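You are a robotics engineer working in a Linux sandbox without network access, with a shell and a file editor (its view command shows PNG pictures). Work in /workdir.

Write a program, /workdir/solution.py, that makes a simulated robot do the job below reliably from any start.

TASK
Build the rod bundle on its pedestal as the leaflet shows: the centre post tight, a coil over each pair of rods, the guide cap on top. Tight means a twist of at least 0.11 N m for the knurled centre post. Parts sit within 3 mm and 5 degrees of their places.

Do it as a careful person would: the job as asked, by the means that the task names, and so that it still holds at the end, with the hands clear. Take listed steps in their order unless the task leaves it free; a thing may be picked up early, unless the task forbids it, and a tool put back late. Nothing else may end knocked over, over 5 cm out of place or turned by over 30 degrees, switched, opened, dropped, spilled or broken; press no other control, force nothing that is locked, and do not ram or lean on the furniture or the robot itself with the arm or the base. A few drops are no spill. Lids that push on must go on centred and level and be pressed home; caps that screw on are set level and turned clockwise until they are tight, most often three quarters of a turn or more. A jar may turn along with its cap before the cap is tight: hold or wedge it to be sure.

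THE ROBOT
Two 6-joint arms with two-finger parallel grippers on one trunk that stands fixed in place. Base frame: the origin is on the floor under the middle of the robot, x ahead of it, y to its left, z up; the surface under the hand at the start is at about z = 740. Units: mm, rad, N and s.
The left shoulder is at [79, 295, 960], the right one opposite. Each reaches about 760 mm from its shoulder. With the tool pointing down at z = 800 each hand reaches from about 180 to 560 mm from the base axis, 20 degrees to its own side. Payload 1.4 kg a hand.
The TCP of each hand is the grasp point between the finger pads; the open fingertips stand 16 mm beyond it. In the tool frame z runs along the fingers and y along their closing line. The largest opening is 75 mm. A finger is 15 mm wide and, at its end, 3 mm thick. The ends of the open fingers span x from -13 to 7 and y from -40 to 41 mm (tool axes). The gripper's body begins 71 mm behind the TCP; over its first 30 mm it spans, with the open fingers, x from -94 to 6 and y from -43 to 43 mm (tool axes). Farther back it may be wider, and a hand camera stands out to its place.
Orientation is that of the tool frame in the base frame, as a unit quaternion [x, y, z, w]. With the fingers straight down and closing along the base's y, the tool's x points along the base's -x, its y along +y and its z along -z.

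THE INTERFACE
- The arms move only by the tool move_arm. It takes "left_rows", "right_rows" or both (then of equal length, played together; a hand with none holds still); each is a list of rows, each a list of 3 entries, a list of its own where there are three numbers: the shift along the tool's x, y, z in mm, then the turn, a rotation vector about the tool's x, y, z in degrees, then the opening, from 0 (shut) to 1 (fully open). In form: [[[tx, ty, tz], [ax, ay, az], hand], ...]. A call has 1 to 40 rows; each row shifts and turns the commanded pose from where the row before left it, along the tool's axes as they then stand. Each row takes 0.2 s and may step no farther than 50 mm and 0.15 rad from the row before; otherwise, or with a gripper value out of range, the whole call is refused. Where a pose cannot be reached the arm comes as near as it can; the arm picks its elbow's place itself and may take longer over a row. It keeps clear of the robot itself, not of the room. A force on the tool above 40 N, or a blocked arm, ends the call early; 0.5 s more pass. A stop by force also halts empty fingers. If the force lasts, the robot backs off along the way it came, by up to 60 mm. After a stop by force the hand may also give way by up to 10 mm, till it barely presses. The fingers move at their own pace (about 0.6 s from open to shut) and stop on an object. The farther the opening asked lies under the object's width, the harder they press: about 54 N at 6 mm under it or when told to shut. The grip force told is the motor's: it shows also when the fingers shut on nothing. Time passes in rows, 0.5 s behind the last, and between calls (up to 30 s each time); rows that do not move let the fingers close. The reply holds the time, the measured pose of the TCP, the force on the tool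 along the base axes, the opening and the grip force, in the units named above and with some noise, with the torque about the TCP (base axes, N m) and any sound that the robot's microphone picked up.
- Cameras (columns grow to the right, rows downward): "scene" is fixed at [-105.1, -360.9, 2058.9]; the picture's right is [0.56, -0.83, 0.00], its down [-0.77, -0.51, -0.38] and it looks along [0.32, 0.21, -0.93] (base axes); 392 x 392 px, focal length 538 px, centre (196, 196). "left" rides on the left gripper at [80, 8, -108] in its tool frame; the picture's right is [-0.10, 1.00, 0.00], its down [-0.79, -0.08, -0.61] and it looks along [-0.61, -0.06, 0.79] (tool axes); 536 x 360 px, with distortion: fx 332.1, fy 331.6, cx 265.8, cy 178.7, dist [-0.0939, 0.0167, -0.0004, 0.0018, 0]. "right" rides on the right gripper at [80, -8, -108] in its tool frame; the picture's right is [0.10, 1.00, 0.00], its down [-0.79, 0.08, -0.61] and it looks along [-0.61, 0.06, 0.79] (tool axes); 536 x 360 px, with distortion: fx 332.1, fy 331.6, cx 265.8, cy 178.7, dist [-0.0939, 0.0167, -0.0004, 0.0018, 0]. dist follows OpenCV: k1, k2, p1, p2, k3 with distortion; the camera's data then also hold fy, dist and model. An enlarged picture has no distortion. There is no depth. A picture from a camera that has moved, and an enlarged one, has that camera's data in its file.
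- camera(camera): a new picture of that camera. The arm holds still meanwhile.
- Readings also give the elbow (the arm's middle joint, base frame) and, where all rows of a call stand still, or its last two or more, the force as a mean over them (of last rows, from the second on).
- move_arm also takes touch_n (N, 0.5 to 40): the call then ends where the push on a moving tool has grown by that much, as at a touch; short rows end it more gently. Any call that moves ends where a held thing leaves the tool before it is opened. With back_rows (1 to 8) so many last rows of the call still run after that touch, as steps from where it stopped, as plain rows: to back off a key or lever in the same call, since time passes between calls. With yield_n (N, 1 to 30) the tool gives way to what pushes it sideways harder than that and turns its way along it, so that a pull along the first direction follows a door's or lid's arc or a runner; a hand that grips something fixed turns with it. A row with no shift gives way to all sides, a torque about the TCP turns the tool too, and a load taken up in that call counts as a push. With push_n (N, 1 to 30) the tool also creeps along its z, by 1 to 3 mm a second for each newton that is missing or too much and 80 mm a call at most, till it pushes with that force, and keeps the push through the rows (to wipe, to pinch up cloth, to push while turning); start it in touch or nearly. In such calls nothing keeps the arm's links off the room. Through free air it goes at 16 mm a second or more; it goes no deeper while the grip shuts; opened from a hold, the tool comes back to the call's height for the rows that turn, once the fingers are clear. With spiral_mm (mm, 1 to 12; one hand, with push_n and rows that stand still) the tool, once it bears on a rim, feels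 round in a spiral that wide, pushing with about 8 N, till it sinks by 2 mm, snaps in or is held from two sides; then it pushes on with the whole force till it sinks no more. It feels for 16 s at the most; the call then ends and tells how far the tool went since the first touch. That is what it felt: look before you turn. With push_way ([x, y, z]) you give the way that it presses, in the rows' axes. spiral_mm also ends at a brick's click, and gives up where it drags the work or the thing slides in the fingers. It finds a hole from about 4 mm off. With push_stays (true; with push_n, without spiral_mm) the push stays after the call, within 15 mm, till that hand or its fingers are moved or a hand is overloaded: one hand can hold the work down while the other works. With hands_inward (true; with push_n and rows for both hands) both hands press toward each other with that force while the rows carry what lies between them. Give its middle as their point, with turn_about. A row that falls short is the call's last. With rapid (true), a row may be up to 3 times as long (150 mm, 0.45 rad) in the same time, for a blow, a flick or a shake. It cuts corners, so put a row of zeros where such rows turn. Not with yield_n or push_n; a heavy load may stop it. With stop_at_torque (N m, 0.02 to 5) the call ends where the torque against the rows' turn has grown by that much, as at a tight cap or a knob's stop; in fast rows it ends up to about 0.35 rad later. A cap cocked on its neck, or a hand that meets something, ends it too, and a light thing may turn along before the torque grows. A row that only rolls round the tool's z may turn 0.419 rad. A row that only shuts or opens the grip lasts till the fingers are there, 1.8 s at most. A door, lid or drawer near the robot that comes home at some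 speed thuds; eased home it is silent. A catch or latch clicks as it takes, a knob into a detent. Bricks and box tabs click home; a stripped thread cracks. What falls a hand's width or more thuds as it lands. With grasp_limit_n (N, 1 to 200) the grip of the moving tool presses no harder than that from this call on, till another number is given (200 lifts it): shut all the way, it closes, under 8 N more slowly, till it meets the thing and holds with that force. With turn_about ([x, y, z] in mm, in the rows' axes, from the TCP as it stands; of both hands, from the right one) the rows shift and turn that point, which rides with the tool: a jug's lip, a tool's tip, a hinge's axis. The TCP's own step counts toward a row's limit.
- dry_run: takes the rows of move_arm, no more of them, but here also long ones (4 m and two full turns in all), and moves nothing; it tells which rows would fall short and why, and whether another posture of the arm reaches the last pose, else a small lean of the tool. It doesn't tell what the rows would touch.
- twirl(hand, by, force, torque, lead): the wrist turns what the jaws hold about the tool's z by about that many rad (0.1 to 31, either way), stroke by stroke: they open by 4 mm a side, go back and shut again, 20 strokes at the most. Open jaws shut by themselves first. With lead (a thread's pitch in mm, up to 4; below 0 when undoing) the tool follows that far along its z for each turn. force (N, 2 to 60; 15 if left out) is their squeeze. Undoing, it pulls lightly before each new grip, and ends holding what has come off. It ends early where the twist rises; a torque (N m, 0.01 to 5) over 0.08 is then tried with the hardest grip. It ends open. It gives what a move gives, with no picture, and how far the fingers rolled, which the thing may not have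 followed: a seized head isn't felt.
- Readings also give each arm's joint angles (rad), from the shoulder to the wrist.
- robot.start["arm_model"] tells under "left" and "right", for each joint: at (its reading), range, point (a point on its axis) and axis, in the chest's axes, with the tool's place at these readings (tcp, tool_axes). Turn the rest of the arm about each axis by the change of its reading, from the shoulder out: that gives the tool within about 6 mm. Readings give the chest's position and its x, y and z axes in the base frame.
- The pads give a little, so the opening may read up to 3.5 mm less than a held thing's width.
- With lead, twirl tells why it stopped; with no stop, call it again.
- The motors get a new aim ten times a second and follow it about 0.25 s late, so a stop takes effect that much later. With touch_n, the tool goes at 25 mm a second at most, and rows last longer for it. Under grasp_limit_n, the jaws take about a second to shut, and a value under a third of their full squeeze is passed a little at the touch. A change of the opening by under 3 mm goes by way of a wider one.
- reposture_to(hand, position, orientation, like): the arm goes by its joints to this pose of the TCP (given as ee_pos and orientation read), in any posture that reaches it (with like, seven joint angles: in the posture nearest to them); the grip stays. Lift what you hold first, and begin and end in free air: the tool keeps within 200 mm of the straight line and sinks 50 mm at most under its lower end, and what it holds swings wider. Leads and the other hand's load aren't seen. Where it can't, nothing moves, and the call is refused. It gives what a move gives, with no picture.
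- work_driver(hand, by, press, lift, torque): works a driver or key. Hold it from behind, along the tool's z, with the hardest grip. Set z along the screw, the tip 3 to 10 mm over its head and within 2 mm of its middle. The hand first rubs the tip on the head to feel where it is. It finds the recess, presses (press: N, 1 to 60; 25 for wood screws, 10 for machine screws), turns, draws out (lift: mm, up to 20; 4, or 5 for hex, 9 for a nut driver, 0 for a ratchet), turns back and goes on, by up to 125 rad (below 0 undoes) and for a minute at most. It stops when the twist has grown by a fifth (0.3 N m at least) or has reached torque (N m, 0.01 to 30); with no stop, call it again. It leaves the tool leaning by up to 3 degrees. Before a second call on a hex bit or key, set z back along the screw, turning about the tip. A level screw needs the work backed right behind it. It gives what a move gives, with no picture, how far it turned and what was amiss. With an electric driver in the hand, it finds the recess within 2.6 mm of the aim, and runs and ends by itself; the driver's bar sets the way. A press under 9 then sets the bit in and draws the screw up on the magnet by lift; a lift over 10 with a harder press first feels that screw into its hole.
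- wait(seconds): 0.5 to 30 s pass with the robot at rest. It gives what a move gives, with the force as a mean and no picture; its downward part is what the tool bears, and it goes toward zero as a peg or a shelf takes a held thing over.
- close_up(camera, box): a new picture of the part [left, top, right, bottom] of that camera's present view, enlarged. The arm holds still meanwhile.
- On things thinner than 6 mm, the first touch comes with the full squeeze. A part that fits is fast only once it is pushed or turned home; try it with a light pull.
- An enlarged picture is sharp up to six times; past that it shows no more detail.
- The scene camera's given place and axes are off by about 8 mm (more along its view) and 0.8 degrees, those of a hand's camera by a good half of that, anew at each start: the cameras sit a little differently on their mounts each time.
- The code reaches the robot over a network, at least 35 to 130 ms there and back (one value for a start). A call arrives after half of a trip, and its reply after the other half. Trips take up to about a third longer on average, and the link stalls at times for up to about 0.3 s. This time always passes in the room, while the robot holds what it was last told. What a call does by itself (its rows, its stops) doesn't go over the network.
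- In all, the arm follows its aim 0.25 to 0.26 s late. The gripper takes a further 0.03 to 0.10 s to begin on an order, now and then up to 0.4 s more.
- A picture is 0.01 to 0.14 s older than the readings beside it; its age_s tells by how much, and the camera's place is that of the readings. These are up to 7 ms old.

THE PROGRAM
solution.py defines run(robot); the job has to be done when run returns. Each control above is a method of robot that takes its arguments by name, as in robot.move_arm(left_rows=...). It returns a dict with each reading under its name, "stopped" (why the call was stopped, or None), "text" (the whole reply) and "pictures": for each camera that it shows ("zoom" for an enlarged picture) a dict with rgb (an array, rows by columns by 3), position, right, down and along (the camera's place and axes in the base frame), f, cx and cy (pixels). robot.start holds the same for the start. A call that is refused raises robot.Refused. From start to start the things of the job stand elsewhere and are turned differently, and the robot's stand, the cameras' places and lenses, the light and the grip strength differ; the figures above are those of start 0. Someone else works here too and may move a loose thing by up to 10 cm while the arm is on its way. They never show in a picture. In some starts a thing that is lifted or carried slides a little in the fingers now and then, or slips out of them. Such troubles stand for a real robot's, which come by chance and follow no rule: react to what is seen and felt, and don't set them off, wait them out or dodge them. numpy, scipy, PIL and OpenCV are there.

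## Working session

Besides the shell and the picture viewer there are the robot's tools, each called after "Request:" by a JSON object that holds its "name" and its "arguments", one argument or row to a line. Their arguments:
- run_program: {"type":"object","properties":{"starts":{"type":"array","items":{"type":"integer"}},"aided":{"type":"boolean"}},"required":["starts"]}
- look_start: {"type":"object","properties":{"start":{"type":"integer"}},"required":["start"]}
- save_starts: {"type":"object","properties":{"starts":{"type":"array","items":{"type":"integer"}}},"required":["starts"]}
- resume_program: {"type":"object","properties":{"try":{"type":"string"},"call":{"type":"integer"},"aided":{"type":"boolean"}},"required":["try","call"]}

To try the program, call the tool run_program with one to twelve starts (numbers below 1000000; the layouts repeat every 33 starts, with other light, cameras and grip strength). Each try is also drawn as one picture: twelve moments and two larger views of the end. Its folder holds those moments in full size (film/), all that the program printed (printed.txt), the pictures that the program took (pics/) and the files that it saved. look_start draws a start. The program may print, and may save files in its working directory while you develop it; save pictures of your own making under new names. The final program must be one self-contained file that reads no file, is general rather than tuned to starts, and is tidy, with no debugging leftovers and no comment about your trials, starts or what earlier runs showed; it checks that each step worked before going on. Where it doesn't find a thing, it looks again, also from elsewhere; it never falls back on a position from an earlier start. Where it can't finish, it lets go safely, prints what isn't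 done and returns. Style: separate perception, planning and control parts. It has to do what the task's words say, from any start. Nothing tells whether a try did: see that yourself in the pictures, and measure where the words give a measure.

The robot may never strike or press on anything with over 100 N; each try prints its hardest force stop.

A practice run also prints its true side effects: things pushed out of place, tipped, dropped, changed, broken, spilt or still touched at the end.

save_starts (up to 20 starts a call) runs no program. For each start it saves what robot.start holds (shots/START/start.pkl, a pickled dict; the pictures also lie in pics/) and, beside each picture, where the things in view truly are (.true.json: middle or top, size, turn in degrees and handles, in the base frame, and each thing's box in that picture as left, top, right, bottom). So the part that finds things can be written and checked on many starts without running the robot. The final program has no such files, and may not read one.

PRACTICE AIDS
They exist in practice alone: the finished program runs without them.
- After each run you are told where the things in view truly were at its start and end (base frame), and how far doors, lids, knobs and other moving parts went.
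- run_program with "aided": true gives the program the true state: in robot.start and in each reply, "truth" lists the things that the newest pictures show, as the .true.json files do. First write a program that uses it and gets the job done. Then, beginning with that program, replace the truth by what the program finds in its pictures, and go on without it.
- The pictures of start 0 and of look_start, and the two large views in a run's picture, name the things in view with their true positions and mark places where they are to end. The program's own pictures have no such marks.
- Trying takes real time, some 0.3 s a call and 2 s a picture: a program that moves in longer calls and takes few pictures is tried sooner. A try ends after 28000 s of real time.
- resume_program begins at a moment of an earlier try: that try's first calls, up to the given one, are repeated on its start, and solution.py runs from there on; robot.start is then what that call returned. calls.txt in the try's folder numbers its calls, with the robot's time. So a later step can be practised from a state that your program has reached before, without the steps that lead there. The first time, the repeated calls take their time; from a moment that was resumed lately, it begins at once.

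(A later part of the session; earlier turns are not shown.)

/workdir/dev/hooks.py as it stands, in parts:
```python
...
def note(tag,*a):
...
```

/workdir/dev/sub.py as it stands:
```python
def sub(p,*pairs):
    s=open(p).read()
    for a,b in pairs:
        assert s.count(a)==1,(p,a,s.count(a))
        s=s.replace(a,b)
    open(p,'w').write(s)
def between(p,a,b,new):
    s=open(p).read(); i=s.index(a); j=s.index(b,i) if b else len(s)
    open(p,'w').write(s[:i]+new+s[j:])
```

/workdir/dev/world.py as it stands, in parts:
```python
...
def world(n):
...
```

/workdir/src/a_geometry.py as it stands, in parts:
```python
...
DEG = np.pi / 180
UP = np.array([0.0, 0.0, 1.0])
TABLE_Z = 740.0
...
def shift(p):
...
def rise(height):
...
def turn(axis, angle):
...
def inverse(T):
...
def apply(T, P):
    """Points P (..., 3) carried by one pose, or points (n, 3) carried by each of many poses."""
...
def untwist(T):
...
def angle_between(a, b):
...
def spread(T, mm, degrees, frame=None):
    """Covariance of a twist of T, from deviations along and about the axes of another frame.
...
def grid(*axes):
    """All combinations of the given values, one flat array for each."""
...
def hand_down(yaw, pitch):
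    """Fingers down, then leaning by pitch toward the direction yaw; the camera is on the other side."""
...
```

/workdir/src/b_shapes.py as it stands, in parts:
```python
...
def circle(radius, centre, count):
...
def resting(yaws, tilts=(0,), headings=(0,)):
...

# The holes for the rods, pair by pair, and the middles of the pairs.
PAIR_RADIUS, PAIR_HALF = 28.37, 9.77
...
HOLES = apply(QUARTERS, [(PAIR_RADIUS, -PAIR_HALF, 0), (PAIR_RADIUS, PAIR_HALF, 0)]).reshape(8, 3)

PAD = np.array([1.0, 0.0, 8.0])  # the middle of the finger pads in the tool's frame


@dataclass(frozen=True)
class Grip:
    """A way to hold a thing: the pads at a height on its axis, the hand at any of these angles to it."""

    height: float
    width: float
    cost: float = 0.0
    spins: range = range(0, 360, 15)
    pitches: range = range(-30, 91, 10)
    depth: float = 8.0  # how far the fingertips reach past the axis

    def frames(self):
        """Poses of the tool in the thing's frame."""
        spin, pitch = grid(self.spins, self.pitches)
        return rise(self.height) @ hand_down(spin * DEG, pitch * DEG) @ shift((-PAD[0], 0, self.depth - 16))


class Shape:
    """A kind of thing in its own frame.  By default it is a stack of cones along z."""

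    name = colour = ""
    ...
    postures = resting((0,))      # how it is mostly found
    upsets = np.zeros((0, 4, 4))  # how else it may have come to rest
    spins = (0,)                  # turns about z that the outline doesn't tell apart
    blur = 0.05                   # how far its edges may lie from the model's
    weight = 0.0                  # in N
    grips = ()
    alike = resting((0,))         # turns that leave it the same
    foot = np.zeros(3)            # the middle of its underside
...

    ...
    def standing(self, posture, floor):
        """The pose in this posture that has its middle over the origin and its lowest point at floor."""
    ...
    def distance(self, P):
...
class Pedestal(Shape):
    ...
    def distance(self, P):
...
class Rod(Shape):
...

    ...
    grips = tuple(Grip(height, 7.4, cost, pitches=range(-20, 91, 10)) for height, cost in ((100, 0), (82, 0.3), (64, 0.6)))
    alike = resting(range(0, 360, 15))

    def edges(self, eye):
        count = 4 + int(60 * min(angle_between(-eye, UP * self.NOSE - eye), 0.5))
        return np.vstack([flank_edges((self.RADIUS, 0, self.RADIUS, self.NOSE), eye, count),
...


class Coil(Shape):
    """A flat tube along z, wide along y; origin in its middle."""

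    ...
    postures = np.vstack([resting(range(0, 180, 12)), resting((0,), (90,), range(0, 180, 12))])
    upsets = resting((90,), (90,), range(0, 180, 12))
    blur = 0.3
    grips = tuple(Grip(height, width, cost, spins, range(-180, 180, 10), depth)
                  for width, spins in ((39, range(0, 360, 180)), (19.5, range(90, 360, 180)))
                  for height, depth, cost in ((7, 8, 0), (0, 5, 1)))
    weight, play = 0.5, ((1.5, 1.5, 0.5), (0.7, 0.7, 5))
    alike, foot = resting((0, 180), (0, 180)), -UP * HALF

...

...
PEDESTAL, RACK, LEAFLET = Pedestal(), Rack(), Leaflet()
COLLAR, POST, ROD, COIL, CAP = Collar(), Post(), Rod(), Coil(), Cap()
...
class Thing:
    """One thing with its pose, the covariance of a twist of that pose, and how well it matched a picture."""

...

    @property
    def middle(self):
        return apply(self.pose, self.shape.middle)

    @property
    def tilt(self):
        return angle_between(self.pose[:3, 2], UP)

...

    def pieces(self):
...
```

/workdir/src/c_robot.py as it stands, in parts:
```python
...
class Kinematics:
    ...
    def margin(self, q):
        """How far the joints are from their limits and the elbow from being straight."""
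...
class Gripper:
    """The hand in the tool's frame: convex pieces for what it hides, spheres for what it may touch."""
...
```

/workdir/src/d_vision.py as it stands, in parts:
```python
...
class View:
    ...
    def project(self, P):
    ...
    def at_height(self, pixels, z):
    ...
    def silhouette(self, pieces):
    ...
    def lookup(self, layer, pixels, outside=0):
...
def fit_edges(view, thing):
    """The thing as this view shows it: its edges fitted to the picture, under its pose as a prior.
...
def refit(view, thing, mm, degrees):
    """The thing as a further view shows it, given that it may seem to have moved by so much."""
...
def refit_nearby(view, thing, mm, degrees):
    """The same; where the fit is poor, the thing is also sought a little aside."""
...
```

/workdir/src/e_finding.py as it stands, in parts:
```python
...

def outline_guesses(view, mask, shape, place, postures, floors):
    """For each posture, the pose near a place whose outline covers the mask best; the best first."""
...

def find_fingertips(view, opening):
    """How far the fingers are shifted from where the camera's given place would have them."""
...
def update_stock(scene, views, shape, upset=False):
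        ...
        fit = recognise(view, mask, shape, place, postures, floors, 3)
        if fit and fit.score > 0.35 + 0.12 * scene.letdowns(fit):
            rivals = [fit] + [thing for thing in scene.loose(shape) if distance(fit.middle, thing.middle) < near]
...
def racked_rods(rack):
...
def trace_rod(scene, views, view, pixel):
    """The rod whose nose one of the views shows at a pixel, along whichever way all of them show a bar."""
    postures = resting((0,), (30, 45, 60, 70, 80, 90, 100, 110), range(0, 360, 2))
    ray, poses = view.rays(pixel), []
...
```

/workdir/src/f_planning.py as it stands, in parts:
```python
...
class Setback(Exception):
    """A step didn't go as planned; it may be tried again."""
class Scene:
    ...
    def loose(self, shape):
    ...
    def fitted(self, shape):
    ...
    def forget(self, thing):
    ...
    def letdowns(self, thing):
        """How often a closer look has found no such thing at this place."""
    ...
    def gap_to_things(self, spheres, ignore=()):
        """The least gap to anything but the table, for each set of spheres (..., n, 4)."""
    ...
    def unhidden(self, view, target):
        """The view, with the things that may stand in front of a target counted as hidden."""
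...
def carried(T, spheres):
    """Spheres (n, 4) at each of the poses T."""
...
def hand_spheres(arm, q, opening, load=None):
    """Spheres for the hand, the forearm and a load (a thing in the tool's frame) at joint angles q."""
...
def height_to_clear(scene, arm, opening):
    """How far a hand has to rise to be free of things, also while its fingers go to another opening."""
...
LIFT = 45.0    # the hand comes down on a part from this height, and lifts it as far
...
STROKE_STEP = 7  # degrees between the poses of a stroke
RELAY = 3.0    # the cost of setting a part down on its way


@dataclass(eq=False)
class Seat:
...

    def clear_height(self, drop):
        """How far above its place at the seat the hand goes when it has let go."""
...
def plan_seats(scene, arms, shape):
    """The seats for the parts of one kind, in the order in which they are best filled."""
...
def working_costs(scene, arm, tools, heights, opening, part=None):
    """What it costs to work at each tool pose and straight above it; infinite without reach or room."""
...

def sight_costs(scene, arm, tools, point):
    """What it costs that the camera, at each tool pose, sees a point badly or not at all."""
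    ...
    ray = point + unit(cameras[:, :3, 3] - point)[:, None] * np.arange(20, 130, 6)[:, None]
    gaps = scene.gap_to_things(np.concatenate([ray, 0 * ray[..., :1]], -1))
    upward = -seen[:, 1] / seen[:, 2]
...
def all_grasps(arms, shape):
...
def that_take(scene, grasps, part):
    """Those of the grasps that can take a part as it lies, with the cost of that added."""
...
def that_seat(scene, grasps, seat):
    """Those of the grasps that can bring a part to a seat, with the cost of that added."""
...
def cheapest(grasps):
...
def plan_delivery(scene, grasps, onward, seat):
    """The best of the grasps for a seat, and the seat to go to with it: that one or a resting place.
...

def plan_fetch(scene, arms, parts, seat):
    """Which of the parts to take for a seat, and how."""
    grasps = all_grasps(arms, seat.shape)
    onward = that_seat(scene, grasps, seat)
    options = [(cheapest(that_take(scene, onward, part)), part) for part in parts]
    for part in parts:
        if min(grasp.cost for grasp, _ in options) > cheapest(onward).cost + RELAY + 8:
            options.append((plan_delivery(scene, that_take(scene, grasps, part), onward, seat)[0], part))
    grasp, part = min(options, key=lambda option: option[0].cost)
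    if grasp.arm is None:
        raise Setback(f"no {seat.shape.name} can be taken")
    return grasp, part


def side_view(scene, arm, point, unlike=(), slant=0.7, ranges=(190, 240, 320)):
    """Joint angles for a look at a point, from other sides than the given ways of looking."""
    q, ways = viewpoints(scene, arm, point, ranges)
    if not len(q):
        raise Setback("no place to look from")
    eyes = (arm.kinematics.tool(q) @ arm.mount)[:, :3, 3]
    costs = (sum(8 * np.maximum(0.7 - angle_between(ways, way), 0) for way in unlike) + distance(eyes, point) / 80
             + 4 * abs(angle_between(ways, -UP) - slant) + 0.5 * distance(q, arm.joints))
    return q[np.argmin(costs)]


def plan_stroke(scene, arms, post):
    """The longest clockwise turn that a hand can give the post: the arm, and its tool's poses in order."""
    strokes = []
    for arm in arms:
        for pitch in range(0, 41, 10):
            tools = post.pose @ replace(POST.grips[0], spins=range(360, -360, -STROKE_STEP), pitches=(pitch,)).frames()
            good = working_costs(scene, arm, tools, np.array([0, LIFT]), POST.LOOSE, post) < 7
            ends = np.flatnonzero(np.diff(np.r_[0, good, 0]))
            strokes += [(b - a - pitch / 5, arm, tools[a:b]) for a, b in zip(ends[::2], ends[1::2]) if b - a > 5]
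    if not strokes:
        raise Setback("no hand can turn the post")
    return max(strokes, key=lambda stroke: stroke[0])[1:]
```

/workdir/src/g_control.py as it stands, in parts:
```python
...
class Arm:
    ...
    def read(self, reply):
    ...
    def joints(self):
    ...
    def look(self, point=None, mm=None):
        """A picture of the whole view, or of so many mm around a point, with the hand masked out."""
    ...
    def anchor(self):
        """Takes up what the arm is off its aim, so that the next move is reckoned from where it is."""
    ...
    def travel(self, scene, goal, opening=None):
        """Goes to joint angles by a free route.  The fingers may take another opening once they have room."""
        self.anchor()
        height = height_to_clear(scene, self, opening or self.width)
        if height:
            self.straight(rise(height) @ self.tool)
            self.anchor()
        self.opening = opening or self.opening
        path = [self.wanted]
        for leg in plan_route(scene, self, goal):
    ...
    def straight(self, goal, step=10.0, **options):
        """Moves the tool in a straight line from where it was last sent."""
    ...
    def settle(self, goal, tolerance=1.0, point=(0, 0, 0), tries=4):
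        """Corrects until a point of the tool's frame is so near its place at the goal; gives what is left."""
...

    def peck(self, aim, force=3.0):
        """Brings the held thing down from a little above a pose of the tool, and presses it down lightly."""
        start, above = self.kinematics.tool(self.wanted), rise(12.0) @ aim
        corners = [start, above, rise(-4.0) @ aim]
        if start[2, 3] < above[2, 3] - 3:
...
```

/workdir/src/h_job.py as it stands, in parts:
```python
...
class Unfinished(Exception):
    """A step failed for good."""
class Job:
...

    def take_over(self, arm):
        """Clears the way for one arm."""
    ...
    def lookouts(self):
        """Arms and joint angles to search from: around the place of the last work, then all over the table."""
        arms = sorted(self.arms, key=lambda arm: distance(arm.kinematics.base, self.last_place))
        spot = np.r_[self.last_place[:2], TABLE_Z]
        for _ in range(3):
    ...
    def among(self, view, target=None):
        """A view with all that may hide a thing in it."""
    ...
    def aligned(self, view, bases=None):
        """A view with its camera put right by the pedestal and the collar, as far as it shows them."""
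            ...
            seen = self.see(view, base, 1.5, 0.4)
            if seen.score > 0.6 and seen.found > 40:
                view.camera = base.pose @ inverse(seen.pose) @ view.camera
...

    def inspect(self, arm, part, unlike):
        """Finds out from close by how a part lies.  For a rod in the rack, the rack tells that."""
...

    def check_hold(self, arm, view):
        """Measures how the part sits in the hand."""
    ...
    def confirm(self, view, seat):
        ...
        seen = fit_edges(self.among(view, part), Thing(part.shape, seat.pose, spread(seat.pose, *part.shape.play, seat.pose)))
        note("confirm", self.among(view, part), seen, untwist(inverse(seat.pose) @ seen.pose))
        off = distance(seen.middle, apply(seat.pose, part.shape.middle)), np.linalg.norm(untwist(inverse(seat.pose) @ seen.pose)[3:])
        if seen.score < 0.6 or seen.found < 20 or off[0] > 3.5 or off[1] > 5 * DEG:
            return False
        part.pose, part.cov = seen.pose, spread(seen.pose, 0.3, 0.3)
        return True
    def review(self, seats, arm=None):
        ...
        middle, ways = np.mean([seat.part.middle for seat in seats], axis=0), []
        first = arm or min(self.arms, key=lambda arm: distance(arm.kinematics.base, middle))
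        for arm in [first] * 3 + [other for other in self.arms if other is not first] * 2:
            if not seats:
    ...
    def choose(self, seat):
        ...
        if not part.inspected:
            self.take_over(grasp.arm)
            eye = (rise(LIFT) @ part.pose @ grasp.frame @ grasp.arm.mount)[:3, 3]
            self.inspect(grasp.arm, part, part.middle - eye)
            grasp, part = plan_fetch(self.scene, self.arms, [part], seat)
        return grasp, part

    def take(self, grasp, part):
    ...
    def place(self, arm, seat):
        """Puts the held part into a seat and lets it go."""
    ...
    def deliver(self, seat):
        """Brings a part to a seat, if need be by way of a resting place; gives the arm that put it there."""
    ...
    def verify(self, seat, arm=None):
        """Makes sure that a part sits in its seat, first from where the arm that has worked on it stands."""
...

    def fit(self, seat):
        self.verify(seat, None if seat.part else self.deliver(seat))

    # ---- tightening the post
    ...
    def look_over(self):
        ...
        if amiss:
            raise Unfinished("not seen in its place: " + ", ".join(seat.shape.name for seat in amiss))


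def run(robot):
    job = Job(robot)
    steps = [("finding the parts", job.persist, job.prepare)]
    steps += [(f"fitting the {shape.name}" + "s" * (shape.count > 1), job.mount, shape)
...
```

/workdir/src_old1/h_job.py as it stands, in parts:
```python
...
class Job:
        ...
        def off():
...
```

View /workdir/v/a.png

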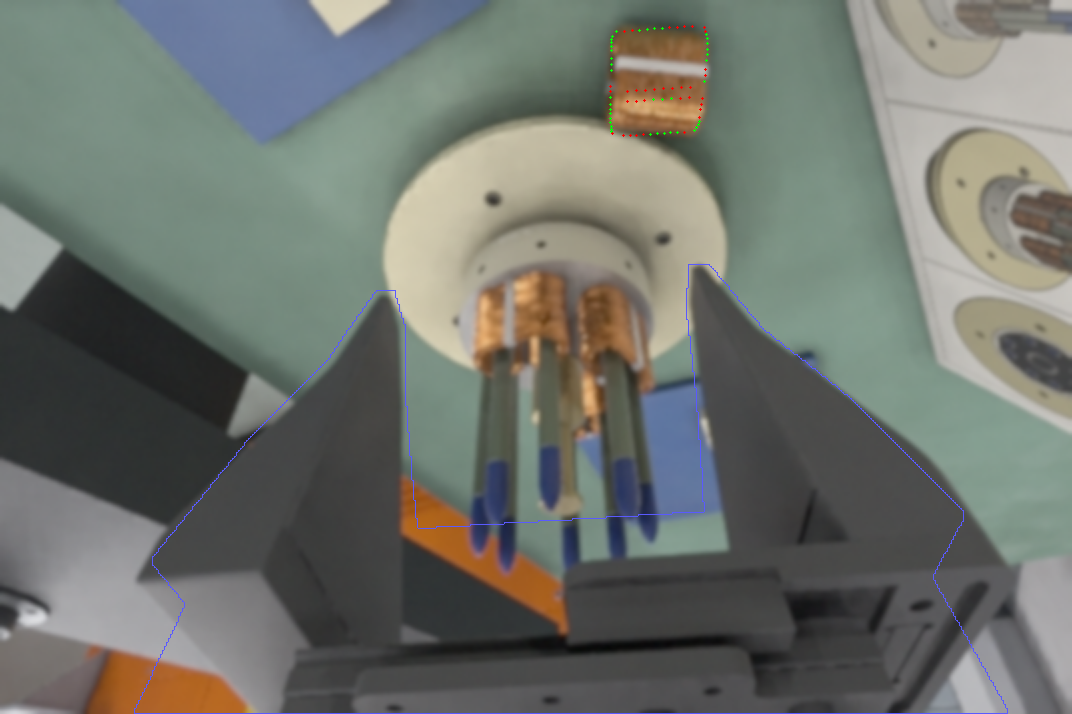

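```bash
cd /workdir && python - <<'E'
exec(open('dev/sub.py').read())
# ---- shapes
sub('src/b_shapes.py',
('''# The holes for the rods, pair''','''def all_ways(yaws=(0,), steepest=180, step=15):
    """Postures with the axis in every direction, about evenly apart."""
    return np.vstack([resting(yaws, (tilt,), np.linspace(0, 360, 1 + int(360 / step * np.sin(tilt * DEG)), endpoint=False))
                      for tilt in range(0, steepest + 1, step)])


# The holes for the rods, pair'''),
('''PAD = np.array([1.0, 0.0, 8.0])  # the middle of the finger pads in the tool's frame
''','''PAD = np.array([1.0, 0.0, 8.0])   # the middle of the finger pads in the tool's frame
TIP = np.array([1.6, 0.0, 14.0])  # the same for the ends of the fingers
'''),
('''    depth: float = 8.0  # how far the fingertips reach past the axis
''','''    depth: float = 8.0  # how far the fingertips reach past the axis
    lying: float = 0.0  # degrees by which all this is turned about the thing's x
'''),
('''        return rise(self.height) @ hand_down(spin * DEG, pitch * DEG) @ shift((-PAD[0], 0, self.depth - 16))
''','''        return (turn("x", self.lying * DEG) @ rise(self.height) @ hand_down(spin * DEG, pitch * DEG)
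                @ shift((-PAD[0], 0, self.depth - 16)))
'''),
('''    upsets = np.zeros((0, 4, 4))  # how else it may have come to rest
''','''    upsets = np.zeros((0, 4, 4))  # how else it may come to rest on the table
    any_postures = all_ways()
'''),
('''    weight = 0.0                  # in N
''','''    weight = 0.0                  # in N
    peck = (4.0, 3.0)             # how deep and how hard it is tried against its seat, in mm and N
'''),
('''    upsets = resting((90,), (90,), range(0, 180, 12))
    blur = 0.3
''','''    upsets = resting((45, 90, 135), (90,), range(0, 180, 15))
    any_postures = all_ways(range(0, 180, 20), 90)
    blur, peck = 0.2, (7.0, 1.0)
'''),
('''                  for height, depth, cost in ((7, 8, 0), (0, 5, 1)))
''','''                  for height, depth, cost in ((7, 8, 0), (0, 5, 1), (-7, 8, 1)))
    grips += tuple(Grip(height, 2 * 17, 2, (0, 180), range(-180, 180, 15), 5, 90) for height in (-8, 0, 8))
'''),
('''    alike = resting(range(0, 360, 15))

    def edges(self, eye):
        count''','''    # A rod on the table is taken with the very corners of the fingertips.
    grips += tuple(Grip(height, 7.4, 2, (0 if pitch > 0 else 180,), (pitch,),
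                        (1.3 - (4.7 if pitch > 0 else 6.0) * np.cos(pitch * DEG)) / abs(np.sin(pitch * DEG)))
                   for height in (15, 40, 64, 82, 100) for pitch in (-90, -80, -70, -60, -50, 64, 72, 80, 90))
    alike = resting(range(0, 360, 15))

    def edges(self, eye):
        count'''))

# ---- finding
between('src/e_finding.py','def outline_guesses','def find_fingertips','''def outline_guesses(view, mask, shape, place, stands):
    """Poses over the origin, each moved to where its outline covers the mask best near a place.

    Gives those poses, how much they cover, and what share of their outline that is."""
    likely = np.where(view.hidden, 0, np.where(mask, 1, -0.7))
    patch, likely = view.patch(likely, place, 2.2 * shape.size, 110)
    guesses = []
    for stand in stands:
        height = apply(stand, shape.middle)[2]
        middle = patch.at_height((55, 55), height)
        outline = patch.silhouette(Thing(shape, shift(middle * (1, 1, 0)) @ stand).pieces())
        cover = cv2.matchTemplate(likely, np.float32(outline[20:90, 20:90]), cv2.TM_CCORR)
        _, best, _, corner = cv2.minMaxLoc(cover)
        middle = patch.at_height(np.add(corner, 35), height)
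        guesses.append((shift(middle * (1, 1, 0)) @ stand, best, best / max(outline.sum(), 1)))
    return [np.array(column) for column in zip(*guesses)]


def best_spin(view, fit):
    """A fit in that turn about its axis which shows the small marks best."""
    turned = [fit.pose @ turn("z", spin * DEG) for spin in fit.shape.spins]
    return max((fit_edges(view, Thing(fit.shape, T, spread(T, 1.5, (3, 3, 8), T))) for T in turned),
               key=lambda other: other.score) if len(turned) > 1 else fit


def recognise(view, mask, shape, place, postures, floors, tries=4):
    """The best fit of a shape near a place; its score is for both edges and colour."""
    stands = [shape.standing(posture, floor) for posture in postures for floor in floors]
    poses, covers, shares = outline_guesses(view, mask, shape, place, stands)
    order = np.argsort(-covers)[:tries]
    if shares[order[0]] < 0.1:
        return None
    fits = [fit_edges(view, Thing(shape, T, spread(T, (4, 4, 3 + len(floors)), shape.wobble))) for T in poses[order]]
    best = best_spin(view, fits[np.argmax([fit.score for fit in fits] + covers[order] / covers.max())])
    outline = (view.silhouette(best.pieces()) > 0) & (view.hidden == 0)
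    best.score *= min(1.0, mask[outline].sum() / (0.45 * outline.sum() + 1))
    return best


def fit_in_all(views, thing):
    """A thing fitted to several views in turn, with the mean of their scores."""
    fits = [thing]
    for view in views * 2:
        fits.append(refit(view, fits[-1], 0.7, 0.5))
    fits = fits[-len(views):]
    return replace(fits[-1], score=np.mean([fit.score for fit in fits]), found=sum(fit.found for fit in fits))


def recognise_anyhow(views, shape, place):
    """The best fit of a shape near a place, in any posture and at any height, from views with their masks."""
    heights = place[2] + np.arange(-30, 31, 4.0)
    around = np.stack(grid(*[np.linspace(-0.7, 0.7, 25) * shape.size] * 2, heights - place[2]), -1) + place
    inside = np.all([view.lookup(masks[shape.colour] | (view.hidden > 0), view.project(around), True)
                     for view, masks in views], axis=0)
    inside &= np.any([view.lookup(masks[shape.colour], view.project(around)) for view, masks in views], axis=0)
    if not inside.any():
        return None
    middle = np.median(around[inside], axis=0)
    stands = rise(middle[2]) @ shape.any_postures @ shift(-shape.middle)
    guesses = [outline_guesses(view, masks[shape.colour] & (view.hidden == 0), shape, middle, stands) for view, masks in views]
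    order = np.argsort(-sum(covers / max(covers.max(), 1) for _, covers, _ in guesses))[:16]
    views = [view for view, _ in views]
    starts = [best_spin(views[0], fit_edges(views[0], Thing(shape, T, spread(T, 5, 10)))) for T in guesses[0][0][order]]
    return max((fit_in_all(views, start) for start in starts), key=merit)


''')
sub('src/e_finding.py',
('postures = resting((0,), (30, 45, 60, 70, 80, 90, 100, 110), range(0, 360, 2))',
 'postures = all_ways(steepest=120, step=3) @ turn("z", 0.0)'),
('fit.score > 0.35 + 0.12 * scene.letdowns(fit)','fit.score > (0.25 if upset else 0.35) + 0.12 * scene.letdowns(fit)'))
sub('src/e_finding.py',(' @ turn("z", 0.0)',''))

# ---- planning
between('src/f_planning.py','def plan_fetch','def side_view','''def plan_fetch(scene, arms, parts, seat):
    """Which of the parts to take for a seat, and how.  The last resort is a grasp to move a part to a better spot."""
    grasps = all_grasps(arms, seat.shape)
    onward = that_seat(scene, grasps, seat)
    options = [(cheapest(that_take(scene, onward, part)), part) for part in parts]
    for part in parts:
        if min(grasp.cost for grasp, _ in options) > cheapest(onward).cost + RELAY + 8:
            possible = that_take(scene, grasps, part)
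            options.append((plan_delivery(scene, possible, onward, seat)[0], part))
            options.append((replace(cheapest(possible), cost=cheapest(possible).cost + 100), part))
    return min(options, key=lambda option: option[0].cost)


@dataclass
class Push:
    cost: float
    arm: "Arm"
    touch: np.ndarray  # the pose of the tool where the fingers meet the part
    way: np.ndarray
    length: float

    def pose(self, along):
        return shift(along * self.way) @ self.touch


def plan_push(scene, arms, part, point, way, length):
    """The best way for shut fingers to push a part so far, along a level line through a point of it."""
    yaw, pitch, lean = grid(np.arange(0, 360, 20), np.arange(-45, 76, 15), np.arange(-45, 46, 15))
    hands = shift(point) @ hand_down(yaw * DEG, pitch * DEG) @ turn("x", lean * DEG) @ shift(-TIP)
    pushes = [Push(np.inf, None, None, way, length)]
    for arm in arms:
        tools = shift(-way * (part.shape.size + 20)) @ hands[arm.kinematics.margin(arm.kinematics.joints(hands)) > 0]
        fingers = arm.gripper.spheres(0.0)
        fingers = fingers[fingers[:, 2] > -15]
        for _ in range(12 if len(tools) else 0):
            centres = apply(tools, fingers[:, :3])
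            gaps = part.distance(centres) - fingers[:, 3]
            tools = shift(np.outer(gaps.min(1), way)) @ tools
        if len(tools):
            contacts = centres[np.arange(len(tools)), gaps.argmin(1)]
            costs = (np.linalg.norm(np.cross(contacts - point, way), axis=1) / 2.5) ** 2 + 10 * abs(gaps.min(1))
            costs += working_costs(scene, arm, shift(-RUN_UP * way) @ tools, np.array([0, 20, LIFT]), 0.0, part)
            costs += sight_costs(scene, arm, rise(20.0) @ shift(-RUN_UP * way) @ tools, part.middle, part)
            for along in np.linspace(0, length, 2 + int(length / 20))[1:]:
                good = np.flatnonzero(costs < 60)
                spheres = hand_spheres(arm, q := arm.kinematics.joints(shift(along * way) @ tools[good]), 0.0)
                costs[good] += np.where((scene.gap_to_things(spheres, [part]) > 1) & (arm.kinematics.margin(q) > 0.05), 0, 60)
            if costs.min() < 60:
                pushes.append(Push(costs.min(), arm, tools[np.argmin(costs)], way, length))
    return min(pushes, key=lambda push: push.cost)


def plan_squaring(scene, arms, seat, extra):
    """A push on that end of a coil which stands out from its pair of rods."""
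    end = -np.sign(seat.skew) * PAIR_HALF
    point = apply(seat.part.pose, (Coil.OUTER, end, 11 - Coil.HALF))
    return plan_push(scene, arms, seat.part, point, -seat.pose[:3, 0], 25 * abs(seat.skew) + extra)


def plan_freeing(scene, arms, part):
    """A push that takes a part away from what hems it in."""
    spheres, options = part.shape.spheres(part.pose), []
    for way in circle(1, (0, 0, 0), 12):
        gaps = scene.gap_to_things(carried(shift(np.outer(np.arange(0, 61, 10), way)), spheres + (0, 0, 3, 0)), [part])
        reach = min(distance(part.middle + 60 * way, arm.kinematics.base) for arm in arms)
        options.append((3 * np.maximum(gaps[0] - gaps, 0).max() - gaps[-1] + max(reach - 480, 0) / 5, way))
    pushes = []
    for cost, way in sorted(options, key=lambda option: option[0])[:6]:
        point = np.r_[part.middle[:2], max(part.middle[2], TABLE_Z + 6)]
        push = plan_push(scene, arms, part, point, way, 60.0)
        pushes.append(replace(push, cost=push.cost + cost))
    return min(pushes, key=lambda push: push.cost)


''')
sub('src/f_planning.py',
('''RELAY = 3.0    # the cost of setting a part down on its way
''','''RELAY = 3.0    # the cost of setting a part down on its way
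RUN_UP = 7.0   # how far before a part the fingers come down to push it
'''),
('''    def clear_height(self, drop):''','''    @property
    def skew(self):
        """How far the part is turned about the upright."""
        return untwist(inverse(self.pose) @ self.part.pose)[5]

    def clear_height(self, drop):'''),
('def sight_costs(scene, arm, tools, point):','def sight_costs(scene, arm, tools, point, part=None):'),
('gaps = scene.gap_to_things(np.concatenate([ray, 0 * ray[..., :1]], -1))','gaps = scene.gap_to_things(np.concatenate([ray, 0 * ray[..., :1]], -1), [part])'))

# ---- control
sub('src/g_control.py',
('''    def peck(self, aim, force=3.0):
        """Brings the held thing down from a little above a pose of the tool, and presses it down lightly."""
''','''    def peck(self, aim):
        """Brings the held thing down from a little above a pose of the tool, and presses it down lightly."""
        depth, force = self.held.shape.peck
'''),('corners = [start, above, rise(-4.0) @ aim]','corners = [start, above, rise(-depth) @ aim]'),
('''        height = height_to_clear(scene, self, opening or self.width)
''','''        height = height_to_clear(scene, self, self.width if opening is None else opening)
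'''),('''        self.opening = opening or self.opening
''','''        self.opening = self.opening if opening is None else opening
'''))

# ---- job
between('src/h_job.py','    def inspect(self','    def check_hold','''    def close_look(self, arm, thing, unlike=()):
        """A view of a thing from a side that is new for this step, and its masks."""
        self.take_over(arm)
        arm.travel(self.scene, side_view(self.scene, arm, thing.middle, [*unlike, *self.ways]), Gripper.FULL)
        view = self.scene.unhidden(arm.look(thing.middle, 60 + thing.shape.size), thing)
        self.ways.append(thing.middle - view.eye)
        return view, arm.palette.masks(view)

    def inspect(self, arm, part, unlike):
        """Finds out from close by how a part lies.  For a rod in the rack, the rack tells that."""
        racks = [rack for rack in self.scene.loose(RACK) if part.shape is ROD and rack.distance(part.pose[:3, 3]) < -4]
        subject = racks[0] if racks else part
        shape, rods = subject.shape, [rod for rod in self.scene.loose(ROD) if racks and subject.distance(rod.pose[:3, 3]) < -4]
        view, masks = first = self.close_look(arm, subject, unlike)
        floors = (TABLE_Z + 8,) if racks else self.scene.floors(shape, subject.middle)
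        seen = refit_nearby(view, subject, 1.5, 1.5)
        note("inspect", view, seen, (replace(subject),))
        for postures in (shape.postures, shape.upsets) if shape is not ROD else ():
            if seen.score < 0.88 and len(postures):
                seen = max(seen, recognise(view, masks[shape.colour], shape, subject.middle, postures, floors) or seen,
                           key=lambda fit: fit.score)
                note("inspect", view, seen)
        if seen.score < 0.85 and not racks and masks[shape.colour].any():
            views = [first, self.close_look(arm, seen if seen.score > 0.5 else subject)]
            fits = [fit_in_all([view for view, _ in views], seen)]
            if fits[0].score < 0.85:
                fits.append(trace_rod(self.scene, views, views[1][0], views[1][0].project(apply(seen.pose, UP * ROD.BLUE)))
                            if shape is ROD else recognise_anyhow(views, shape, seen.middle) or fits[0])
            seen = max(fits, key=merit)
            note("inspect1", views[0][0], seen)
            note("inspect2", views[1][0], seen)
        if seen.score < 0.5:
            for thing in [subject] + rods:
                self.scene.forget(thing)
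            raise Setback(f"the {shape.name} isn't where it was")
        subject.pose, subject.cov, subject.score, subject.inspected = seen.pose, seen.cov, seen.score, True
        for rod in rods:
            racked = min(racked_rods(subject), key=lambda other: distance(other.middle, rod.middle))
            rod.pose, rod.cov, rod.inspected = racked.pose, racked.cov, True

''')
sub('src/h_job.py',
('''        off = distance(seen.middle, apply(seat.pose, part.shape.middle)), np.linalg.norm(untwist(inverse(seat.pose) @ seen.pose)[3:])
        if seen.score < 0.6 or seen.found < 20 or off[0] > 3.5 or off[1] > 5 * DEG:
            return False
''','''        if seen.score < 0.6 or seen.found < 20 or seen.tilt > 5 * DEG or distance(seen.middle, apply(seat.pose, part.shape.middle)) > 3.5:
            return False
        if part.shape is COIL and seen.cov[5, 5] > (0.8 * DEG) ** 2:
            return False
'''),
('''        note("confirm", self.among(view, part), seen, untwist(inverse(seat.pose) @ seen.pose))''','''        note("confirm", self.among(view, part), seen, untwist(inverse(seat.pose) @ seen.pose), float(np.sqrt(seen.cov[5, 5]) / DEG))'''),
('''            self.take_over(grasp.arm)
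            eye = (rise(LIFT) @ part.pose @ grasp.frame @ grasp.arm.mount)[:3, 3]
            self.inspect(grasp.arm, part, part.middle - eye)
            grasp, part = plan_fetch(self.scene, self.arms, [part], seat)
        return grasp, part
''','''            eyes = [(rise(LIFT) @ part.pose @ grasp.frame @ grasp.arm.mount)[:3, 3]] if grasp.arm else []
            self.inspect(grasp.arm or self.nearest(part.middle)[0], part, [part.middle - eye for eye in eyes])
            grasp, part = plan_fetch(self.scene, self.arms, [part], seat)
        if grasp.arm is None:
            self.push(plan_freeing(self.scene, self.arms, part), part)
            self.scene.things.remove(part)
            raise Setback(f"the {shape.name} had to be pushed clear")
        return grasp, part

    def push(self, push, part):
        """Pushes a part with shut fingers, aiming by a look from just above."""
        arm = push.arm
        if arm is None:
            raise Setback(f"the {part.shape.name} is out of the fingers' reach")
        self.take_over(arm)
        note("push", arm.side, push.cost, push.way, push.length, push.touch[:3, 2], push.touch[:3, 0])
        arm.travel(self.scene, arm.kinematics.joints(rise(LIFT) @ push.pose(-RUN_UP)), 0.0)
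        arm.anchor()
        arm.straight(rise(20.0) @ push.pose(-RUN_UP), rest=2)
        view = arm.look(part.middle, 150)
        drift = view.camera @ inverse(self.aligned(view, [self.pedestal, *self.scene.fitted(COLLAR), part]).camera)
        push = replace(push, touch=shift(apply(drift, part.middle) - part.middle) @ push.touch)
        arm.straight(push.pose(-RUN_UP), 6.0)
        arm.settle(push.pose(-RUN_UP), 1.0, TIP, 2)
        arm.straight(push.pose(push.length), max(2.0, push.length / 8))
        note("pushed", apply(arm.tool, TIP) - apply(push.pose(push.length), TIP), arm.force)
        arm.anchor()
        arm.straight(push.pose(push.length - RUN_UP - 2), 4.0)
        arm.straight(rise(LIFT) @ arm.tool)
'''),
('''    def take_over(self, arm):''','''    def nearest(self, point):
        """The arms, the nearest to a point first."""
        return sorted(self.arms, key=lambda arm: distance(arm.kinematics.base, point))

    def take_over(self, arm):'''),
('''        arms = sorted(self.arms, key=lambda arm: distance(arm.kinematics.base, self.last_place))
''','''        arms = self.nearest(self.last_place)
'''),
('''        first = arm or min(self.arms, key=lambda arm: distance(arm.kinematics.base, middle))
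''','''        first = arm or self.nearest(middle)[0]
'''),
('if seen.score > 0.6 and seen.found > 40:','if seen.score > 0.6 and seen.found > 35:'),
('''    def fit(self, seat):
        self.verify(seat, None if seat.part else self.deliver(seat))
''','''    def square(self, seat, skew=3 * DEG):
        """Pushes a coil that has come to stand askew on its rods, until it is straight."""
        for extra in (0.7, 1.5, 2.5, 3.5):
            if abs(seat.skew) > skew:
                push = plan_squaring(self.scene, self.arms, seat, extra)
                self.push(push, seat.part)
                self.verify(seat, push.arm)

    def fit(self, seat):
        self.verify(seat, None if seat.part else self.deliver(seat))
        if seat.shape is COIL:
            self.square(seat)
'''),
('''            raise Unfinished("not seen in its place: " + ", ".join(seat.shape.name for seat in amiss))
''','''            raise Unfinished("not seen in its place: " + ", ".join(seat.shape.name for seat in amiss))
        for seat in self.seats[COIL]:
            self.square(seat, 4 * DEG)
            if abs(seat.skew) > 5 * DEG:
                raise Unfinished("a coil stands askew")
'''))
E
cat > dev/p4.py <<'E'
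exec(open('/workdir/dev/world.py').read())
for n in map(int,sys.argv[1:]) if sys.argv[1:] else range(33):
    job=world(n); sc=job.scene
    C=Thing(COLLAR,job.pedestal.pose@rise(34.),fitted=True); sc.things=[t for t in sc.things if t.shape not in(COLLAR,POST,ROD,COIL)]+[C,Thing(POST,C.pose@rise(20.),fitted=True)]
    sc.things+=[Thing(ROD,C.pose@shift(h-20*UP),fitted=True) for h in HOLES]
    line=f'{n} {job.pedestal.pose[:2,3]}:'; T0=time.time()
    seats=plan_seats(sc,job.arms,COIL)
    for s in seats: s.part=Thing(COIL,s.pose,fitted=True); sc.things.append(s.part)
    for s in seats:
        for y in (6,-6):
            s.part.pose=s.pose@turn('z',y*DEG)
            p=plan_squaring(sc,job.arms,s,0.7)
            line+=' NONE' if p.arm is None else f' {p.arm.side[0]}{p.cost:.0f}/{angle_between(p.touch[:3,2],-UP)/DEG:.0f}'
        line+=' |'
    print(line,f'{time.time()-T0:.0f}s',flush=True)
E
python dev/p4.py 29 25 9 16 21 30 0 1
```

```text
29 [380. -10.]: l3/21 r3/21 | r2/30 r2/30 | l2/30 l2/30 | l2/30 r2/30 | 5s
25 [530. -60.]: r6/69 l9/61 | r2/33 r3/33 | l3/33 l3/33 | r2/41 r2/41 | 3s
9 [480. -10.]: r5/60 l5/60 | r2/30 r2/30 | l2/30 l2/30 | r2/41 r2/41 | 4s
16 [480.  40.]: l5/60 l5/60 | r2/30 r2/30 | l2/30 l2/30 | l2/41 l2/41 | 4s
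21 [480. -60.]: r5/60 r5/60 | r2/30 r2/30 | r2/21 l2/30 | r2/41 r2/41 | 4s
30 [ 480. -160.]: r6/69 r7/64 | r2/33 r2/30 | r2/21 r2/30 | r2/41 r2/41 | 4s
0 [380. -60.]: l3/33 r3/21 | r2/30 r2/30 | l2/30 l2/30 | l2/30 l2/15 | 5s
1 [430.  40.]: l3/33 r4/33 | r2/30 r2/30 | l2/30 l2/30 | r2/15 r2/30 | 5s
```

```bash
cd /workdir && wc -l src/*.py && cat build.sh && cat dev/hooks.py && cat dev/r3.py && cat dev/m2.py
```

```text
   105 src/a_geometry.py
   417 src/b_shapes.py
   128 src/c_robot.py
   163 src/d_vision.py
   337 src/e_finding.py
   508 src/f_planning.py
   181 src/g_control.py
   571 src/h_job.py
  2410 total
#!/bin/bash
# build.sh [dev main]
cd /workdir
if [ -z "$1" ]; then cat src/*.py > solution.py; else cat src/*.py dev/hooks.py "$@" > solution.py; fi
python -c "compile(open('solution.py').read(),'s','exec')"; wc -l solution.py

# ---------------- development only
import pickle, time, traceback, sys, io, zlib, base64
np.set_printoptions(precision=2,suppress=True,linewidth=200)
class Tap:
    def __init__(s,robot): s.robot=robot; s.Refused=robot.Refused; s.start=robot.start; s.n=0; s.log=[]; s.truth={}; s.t=0; s.see(robot.start)
    def see(s,r):
        s.t=r.get('t',s.t)
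        if 'truth' in r: s.last_truth=r['truth']
    def __getattr__(s,name):
        if name.startswith('_') or name in('last_truth',): raise AttributeError(name)
        def call(**kw):
            s.n+=1; t=time.time(); r=getattr(s.robot,name)(**kw); s.see(r); SPENT[name]=SPENT.get(name,0)+round(time.time()-t,2)
            r['real']=time.time()-t; s.log.append((name,kw,r))
            if r.get('stopped') or 'short' in r.get('text','') or (name!='close_up' and set(kw)-{'left_rows','right_rows'} and VERBOSE): print(f'   [{s.n}] {name}',{k:v for k,v in kw.items() if 'rows' not in k},'STOP:',r.get('stopped'),'|',' / '.join(l for l in r['text'].split('\n') if not l.startswith(('left_','right_','chest','t:')))[:400])
            return r
        return call
VERBOSE=False; SPENT={}
NOTES=[]
class _P(pickle.Pickler):
    def persistent_id(s,o):
        if isinstance(o,Tap): return 'robot'
        for n in('PEDESTAL','RACK','LEAFLET','COLLAR','POST','ROD','COIL','CAP'):
            if o is globals()[n]: return n
        if isinstance(o,type) and globals().get(o.__name__) is o and o.__module__==Job.__module__: return o.__name__
    def reducer_override(s,o):
        if not isinstance(o,type) and type(o).__module__==Job.__module__ and hasattr(o,'__dict__') and not callable(o):
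            d=o.__dict__
            if isinstance(o,View): d=dict(d,image=d['image'].astype(np.float16))
            return (object.__new__,(type(o),),d)
        return NotImplemented
def dumps(o):
    f=io.BytesIO(); _P(f).dump(o); return f.getvalue()
def loads(b,robot=None):
    class U(pickle.Unpickler):
        def persistent_load(s,p): return robot if p=='robot' else globals()[p]
    return U(io.BytesIO(b)).load()
def _fix(s,d):
    s.__dict__.update(d); s.image=s.image.astype(np.float32)
View.__setstate__=_fix
View.__copy__=lambda s:(lambda o:(o.__dict__.update(s.__dict__),o)[1])(object.__new__(View))
def save(name,o): open(name,'wb').write(dumps(o))
def note(tag,*a):
    out=[]
    for x in a:
        if isinstance(x,View): NOTES.append((tag,ROBOT.n,x,next((y for y in a if isinstance(y,Thing)),None),[y for y in a if isinstance(y,tuple)]))
        elif isinstance(x,tuple): pass
        elif isinstance(x,Thing): out.append(f'{x.shape.name} {x.middle.round(1)} tilt {x.tilt/DEG:.1f} sc {x.score:.2f}/{x.found}')
        elif isinstance(x,Grasp):
            z=x.frame[:3,2]; out.append(f'{x.arm.side} cost {x.cost:.1f} w {x.width:.0f}/{x.opening:.0f} pitch {np.arctan2(np.hypot(z[0],z[1]),-z[2])/DEG*(1 if x.frame[2,0]<=0 else -1):.0f} h {apply(x.frame,PAD)[2]:.0f}')
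        elif isinstance(x,np.ndarray) and x.shape==(6,): out.append(str(np.r_[x[:3],x[3:]/DEG].round(1)))
        elif isinstance(x,np.ndarray): out.append(str(x.round(1)))
        elif isinstance(x,float): out.append(f'{x:.2f}')
        else: out.append(str(x))
    print(f'[{ROBOT.n} {ROBOT.t:.0f}s] {tag}:',' '.join(out))
def finish(robot,t0):
    save('notes.pkl',NOTES); pickle.dump((robot.start,[(n,k,{a:b for a,b in r.items() if a!='pictures'}) for n,k,r in robot.log]),open('log.pkl','wb'))
    print('real',round(time.time()-t0),'sim',robot.t,'calls',robot.n,{k:round(v) for k,v in SPENT.items()})
def begin(robot,resume=None):
    global ROBOT
    ROBOT=robot=Tap(robot)
    if resume:
        robot.n,job=loads(open(resume,'rb').read(),robot)
        return robot,job
    return robot,Job(robot)
def checkpoint(job): save(f'job_{ROBOT.n}.pkl',(ROBOT.n,job)); print('checkpoint',ROBOT.n)
def upgrade(job):
    job.scene.gone=[]; job.ways=[]
    job.seats={COLLAR:[job.collar_seat],ROD:job.rods,COIL:job.coils}
    for s in job.coils:
        if s.part: s.part.fitted=True
def run(robot):
    t0=time.time(); robot,job=begin(robot,'/workdir/runs/022_start29/job_321.pkl'); upgrade(job)
    try:
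        for seat in job.coils[1:]: job.persist(job.fit,seat); checkpoint(job)
        job.mount(CAP); checkpoint(job)
        job.persist(job.look_over)
        job.persist(job.leave)
    except Exception: traceback.print_exc(file=sys.stdout)
    finish(robot,t0)
def run(robot):
    t0=time.time(); robot,job=begin(robot)
    try:
        job.prepare(); checkpoint(job)
        for t in job.scene.things:
            if t.shape is not ROD: note('stock',t)
        job.mount_collar(); checkpoint(job)
        job.mount_post(); checkpoint(job)
        job.rods=job.rod_seats()
        for seat in job.rods: job.fit(seat); checkpoint(job)
        job.coils=job.coil_seats()
        for seat in job.coils: job.fit(seat); checkpoint(job)
        job.fit(job.cap_seat()); checkpoint(job)
    except Exception: traceback.print_exc(file=sys.stdout)
    finish(robot,t0)
```

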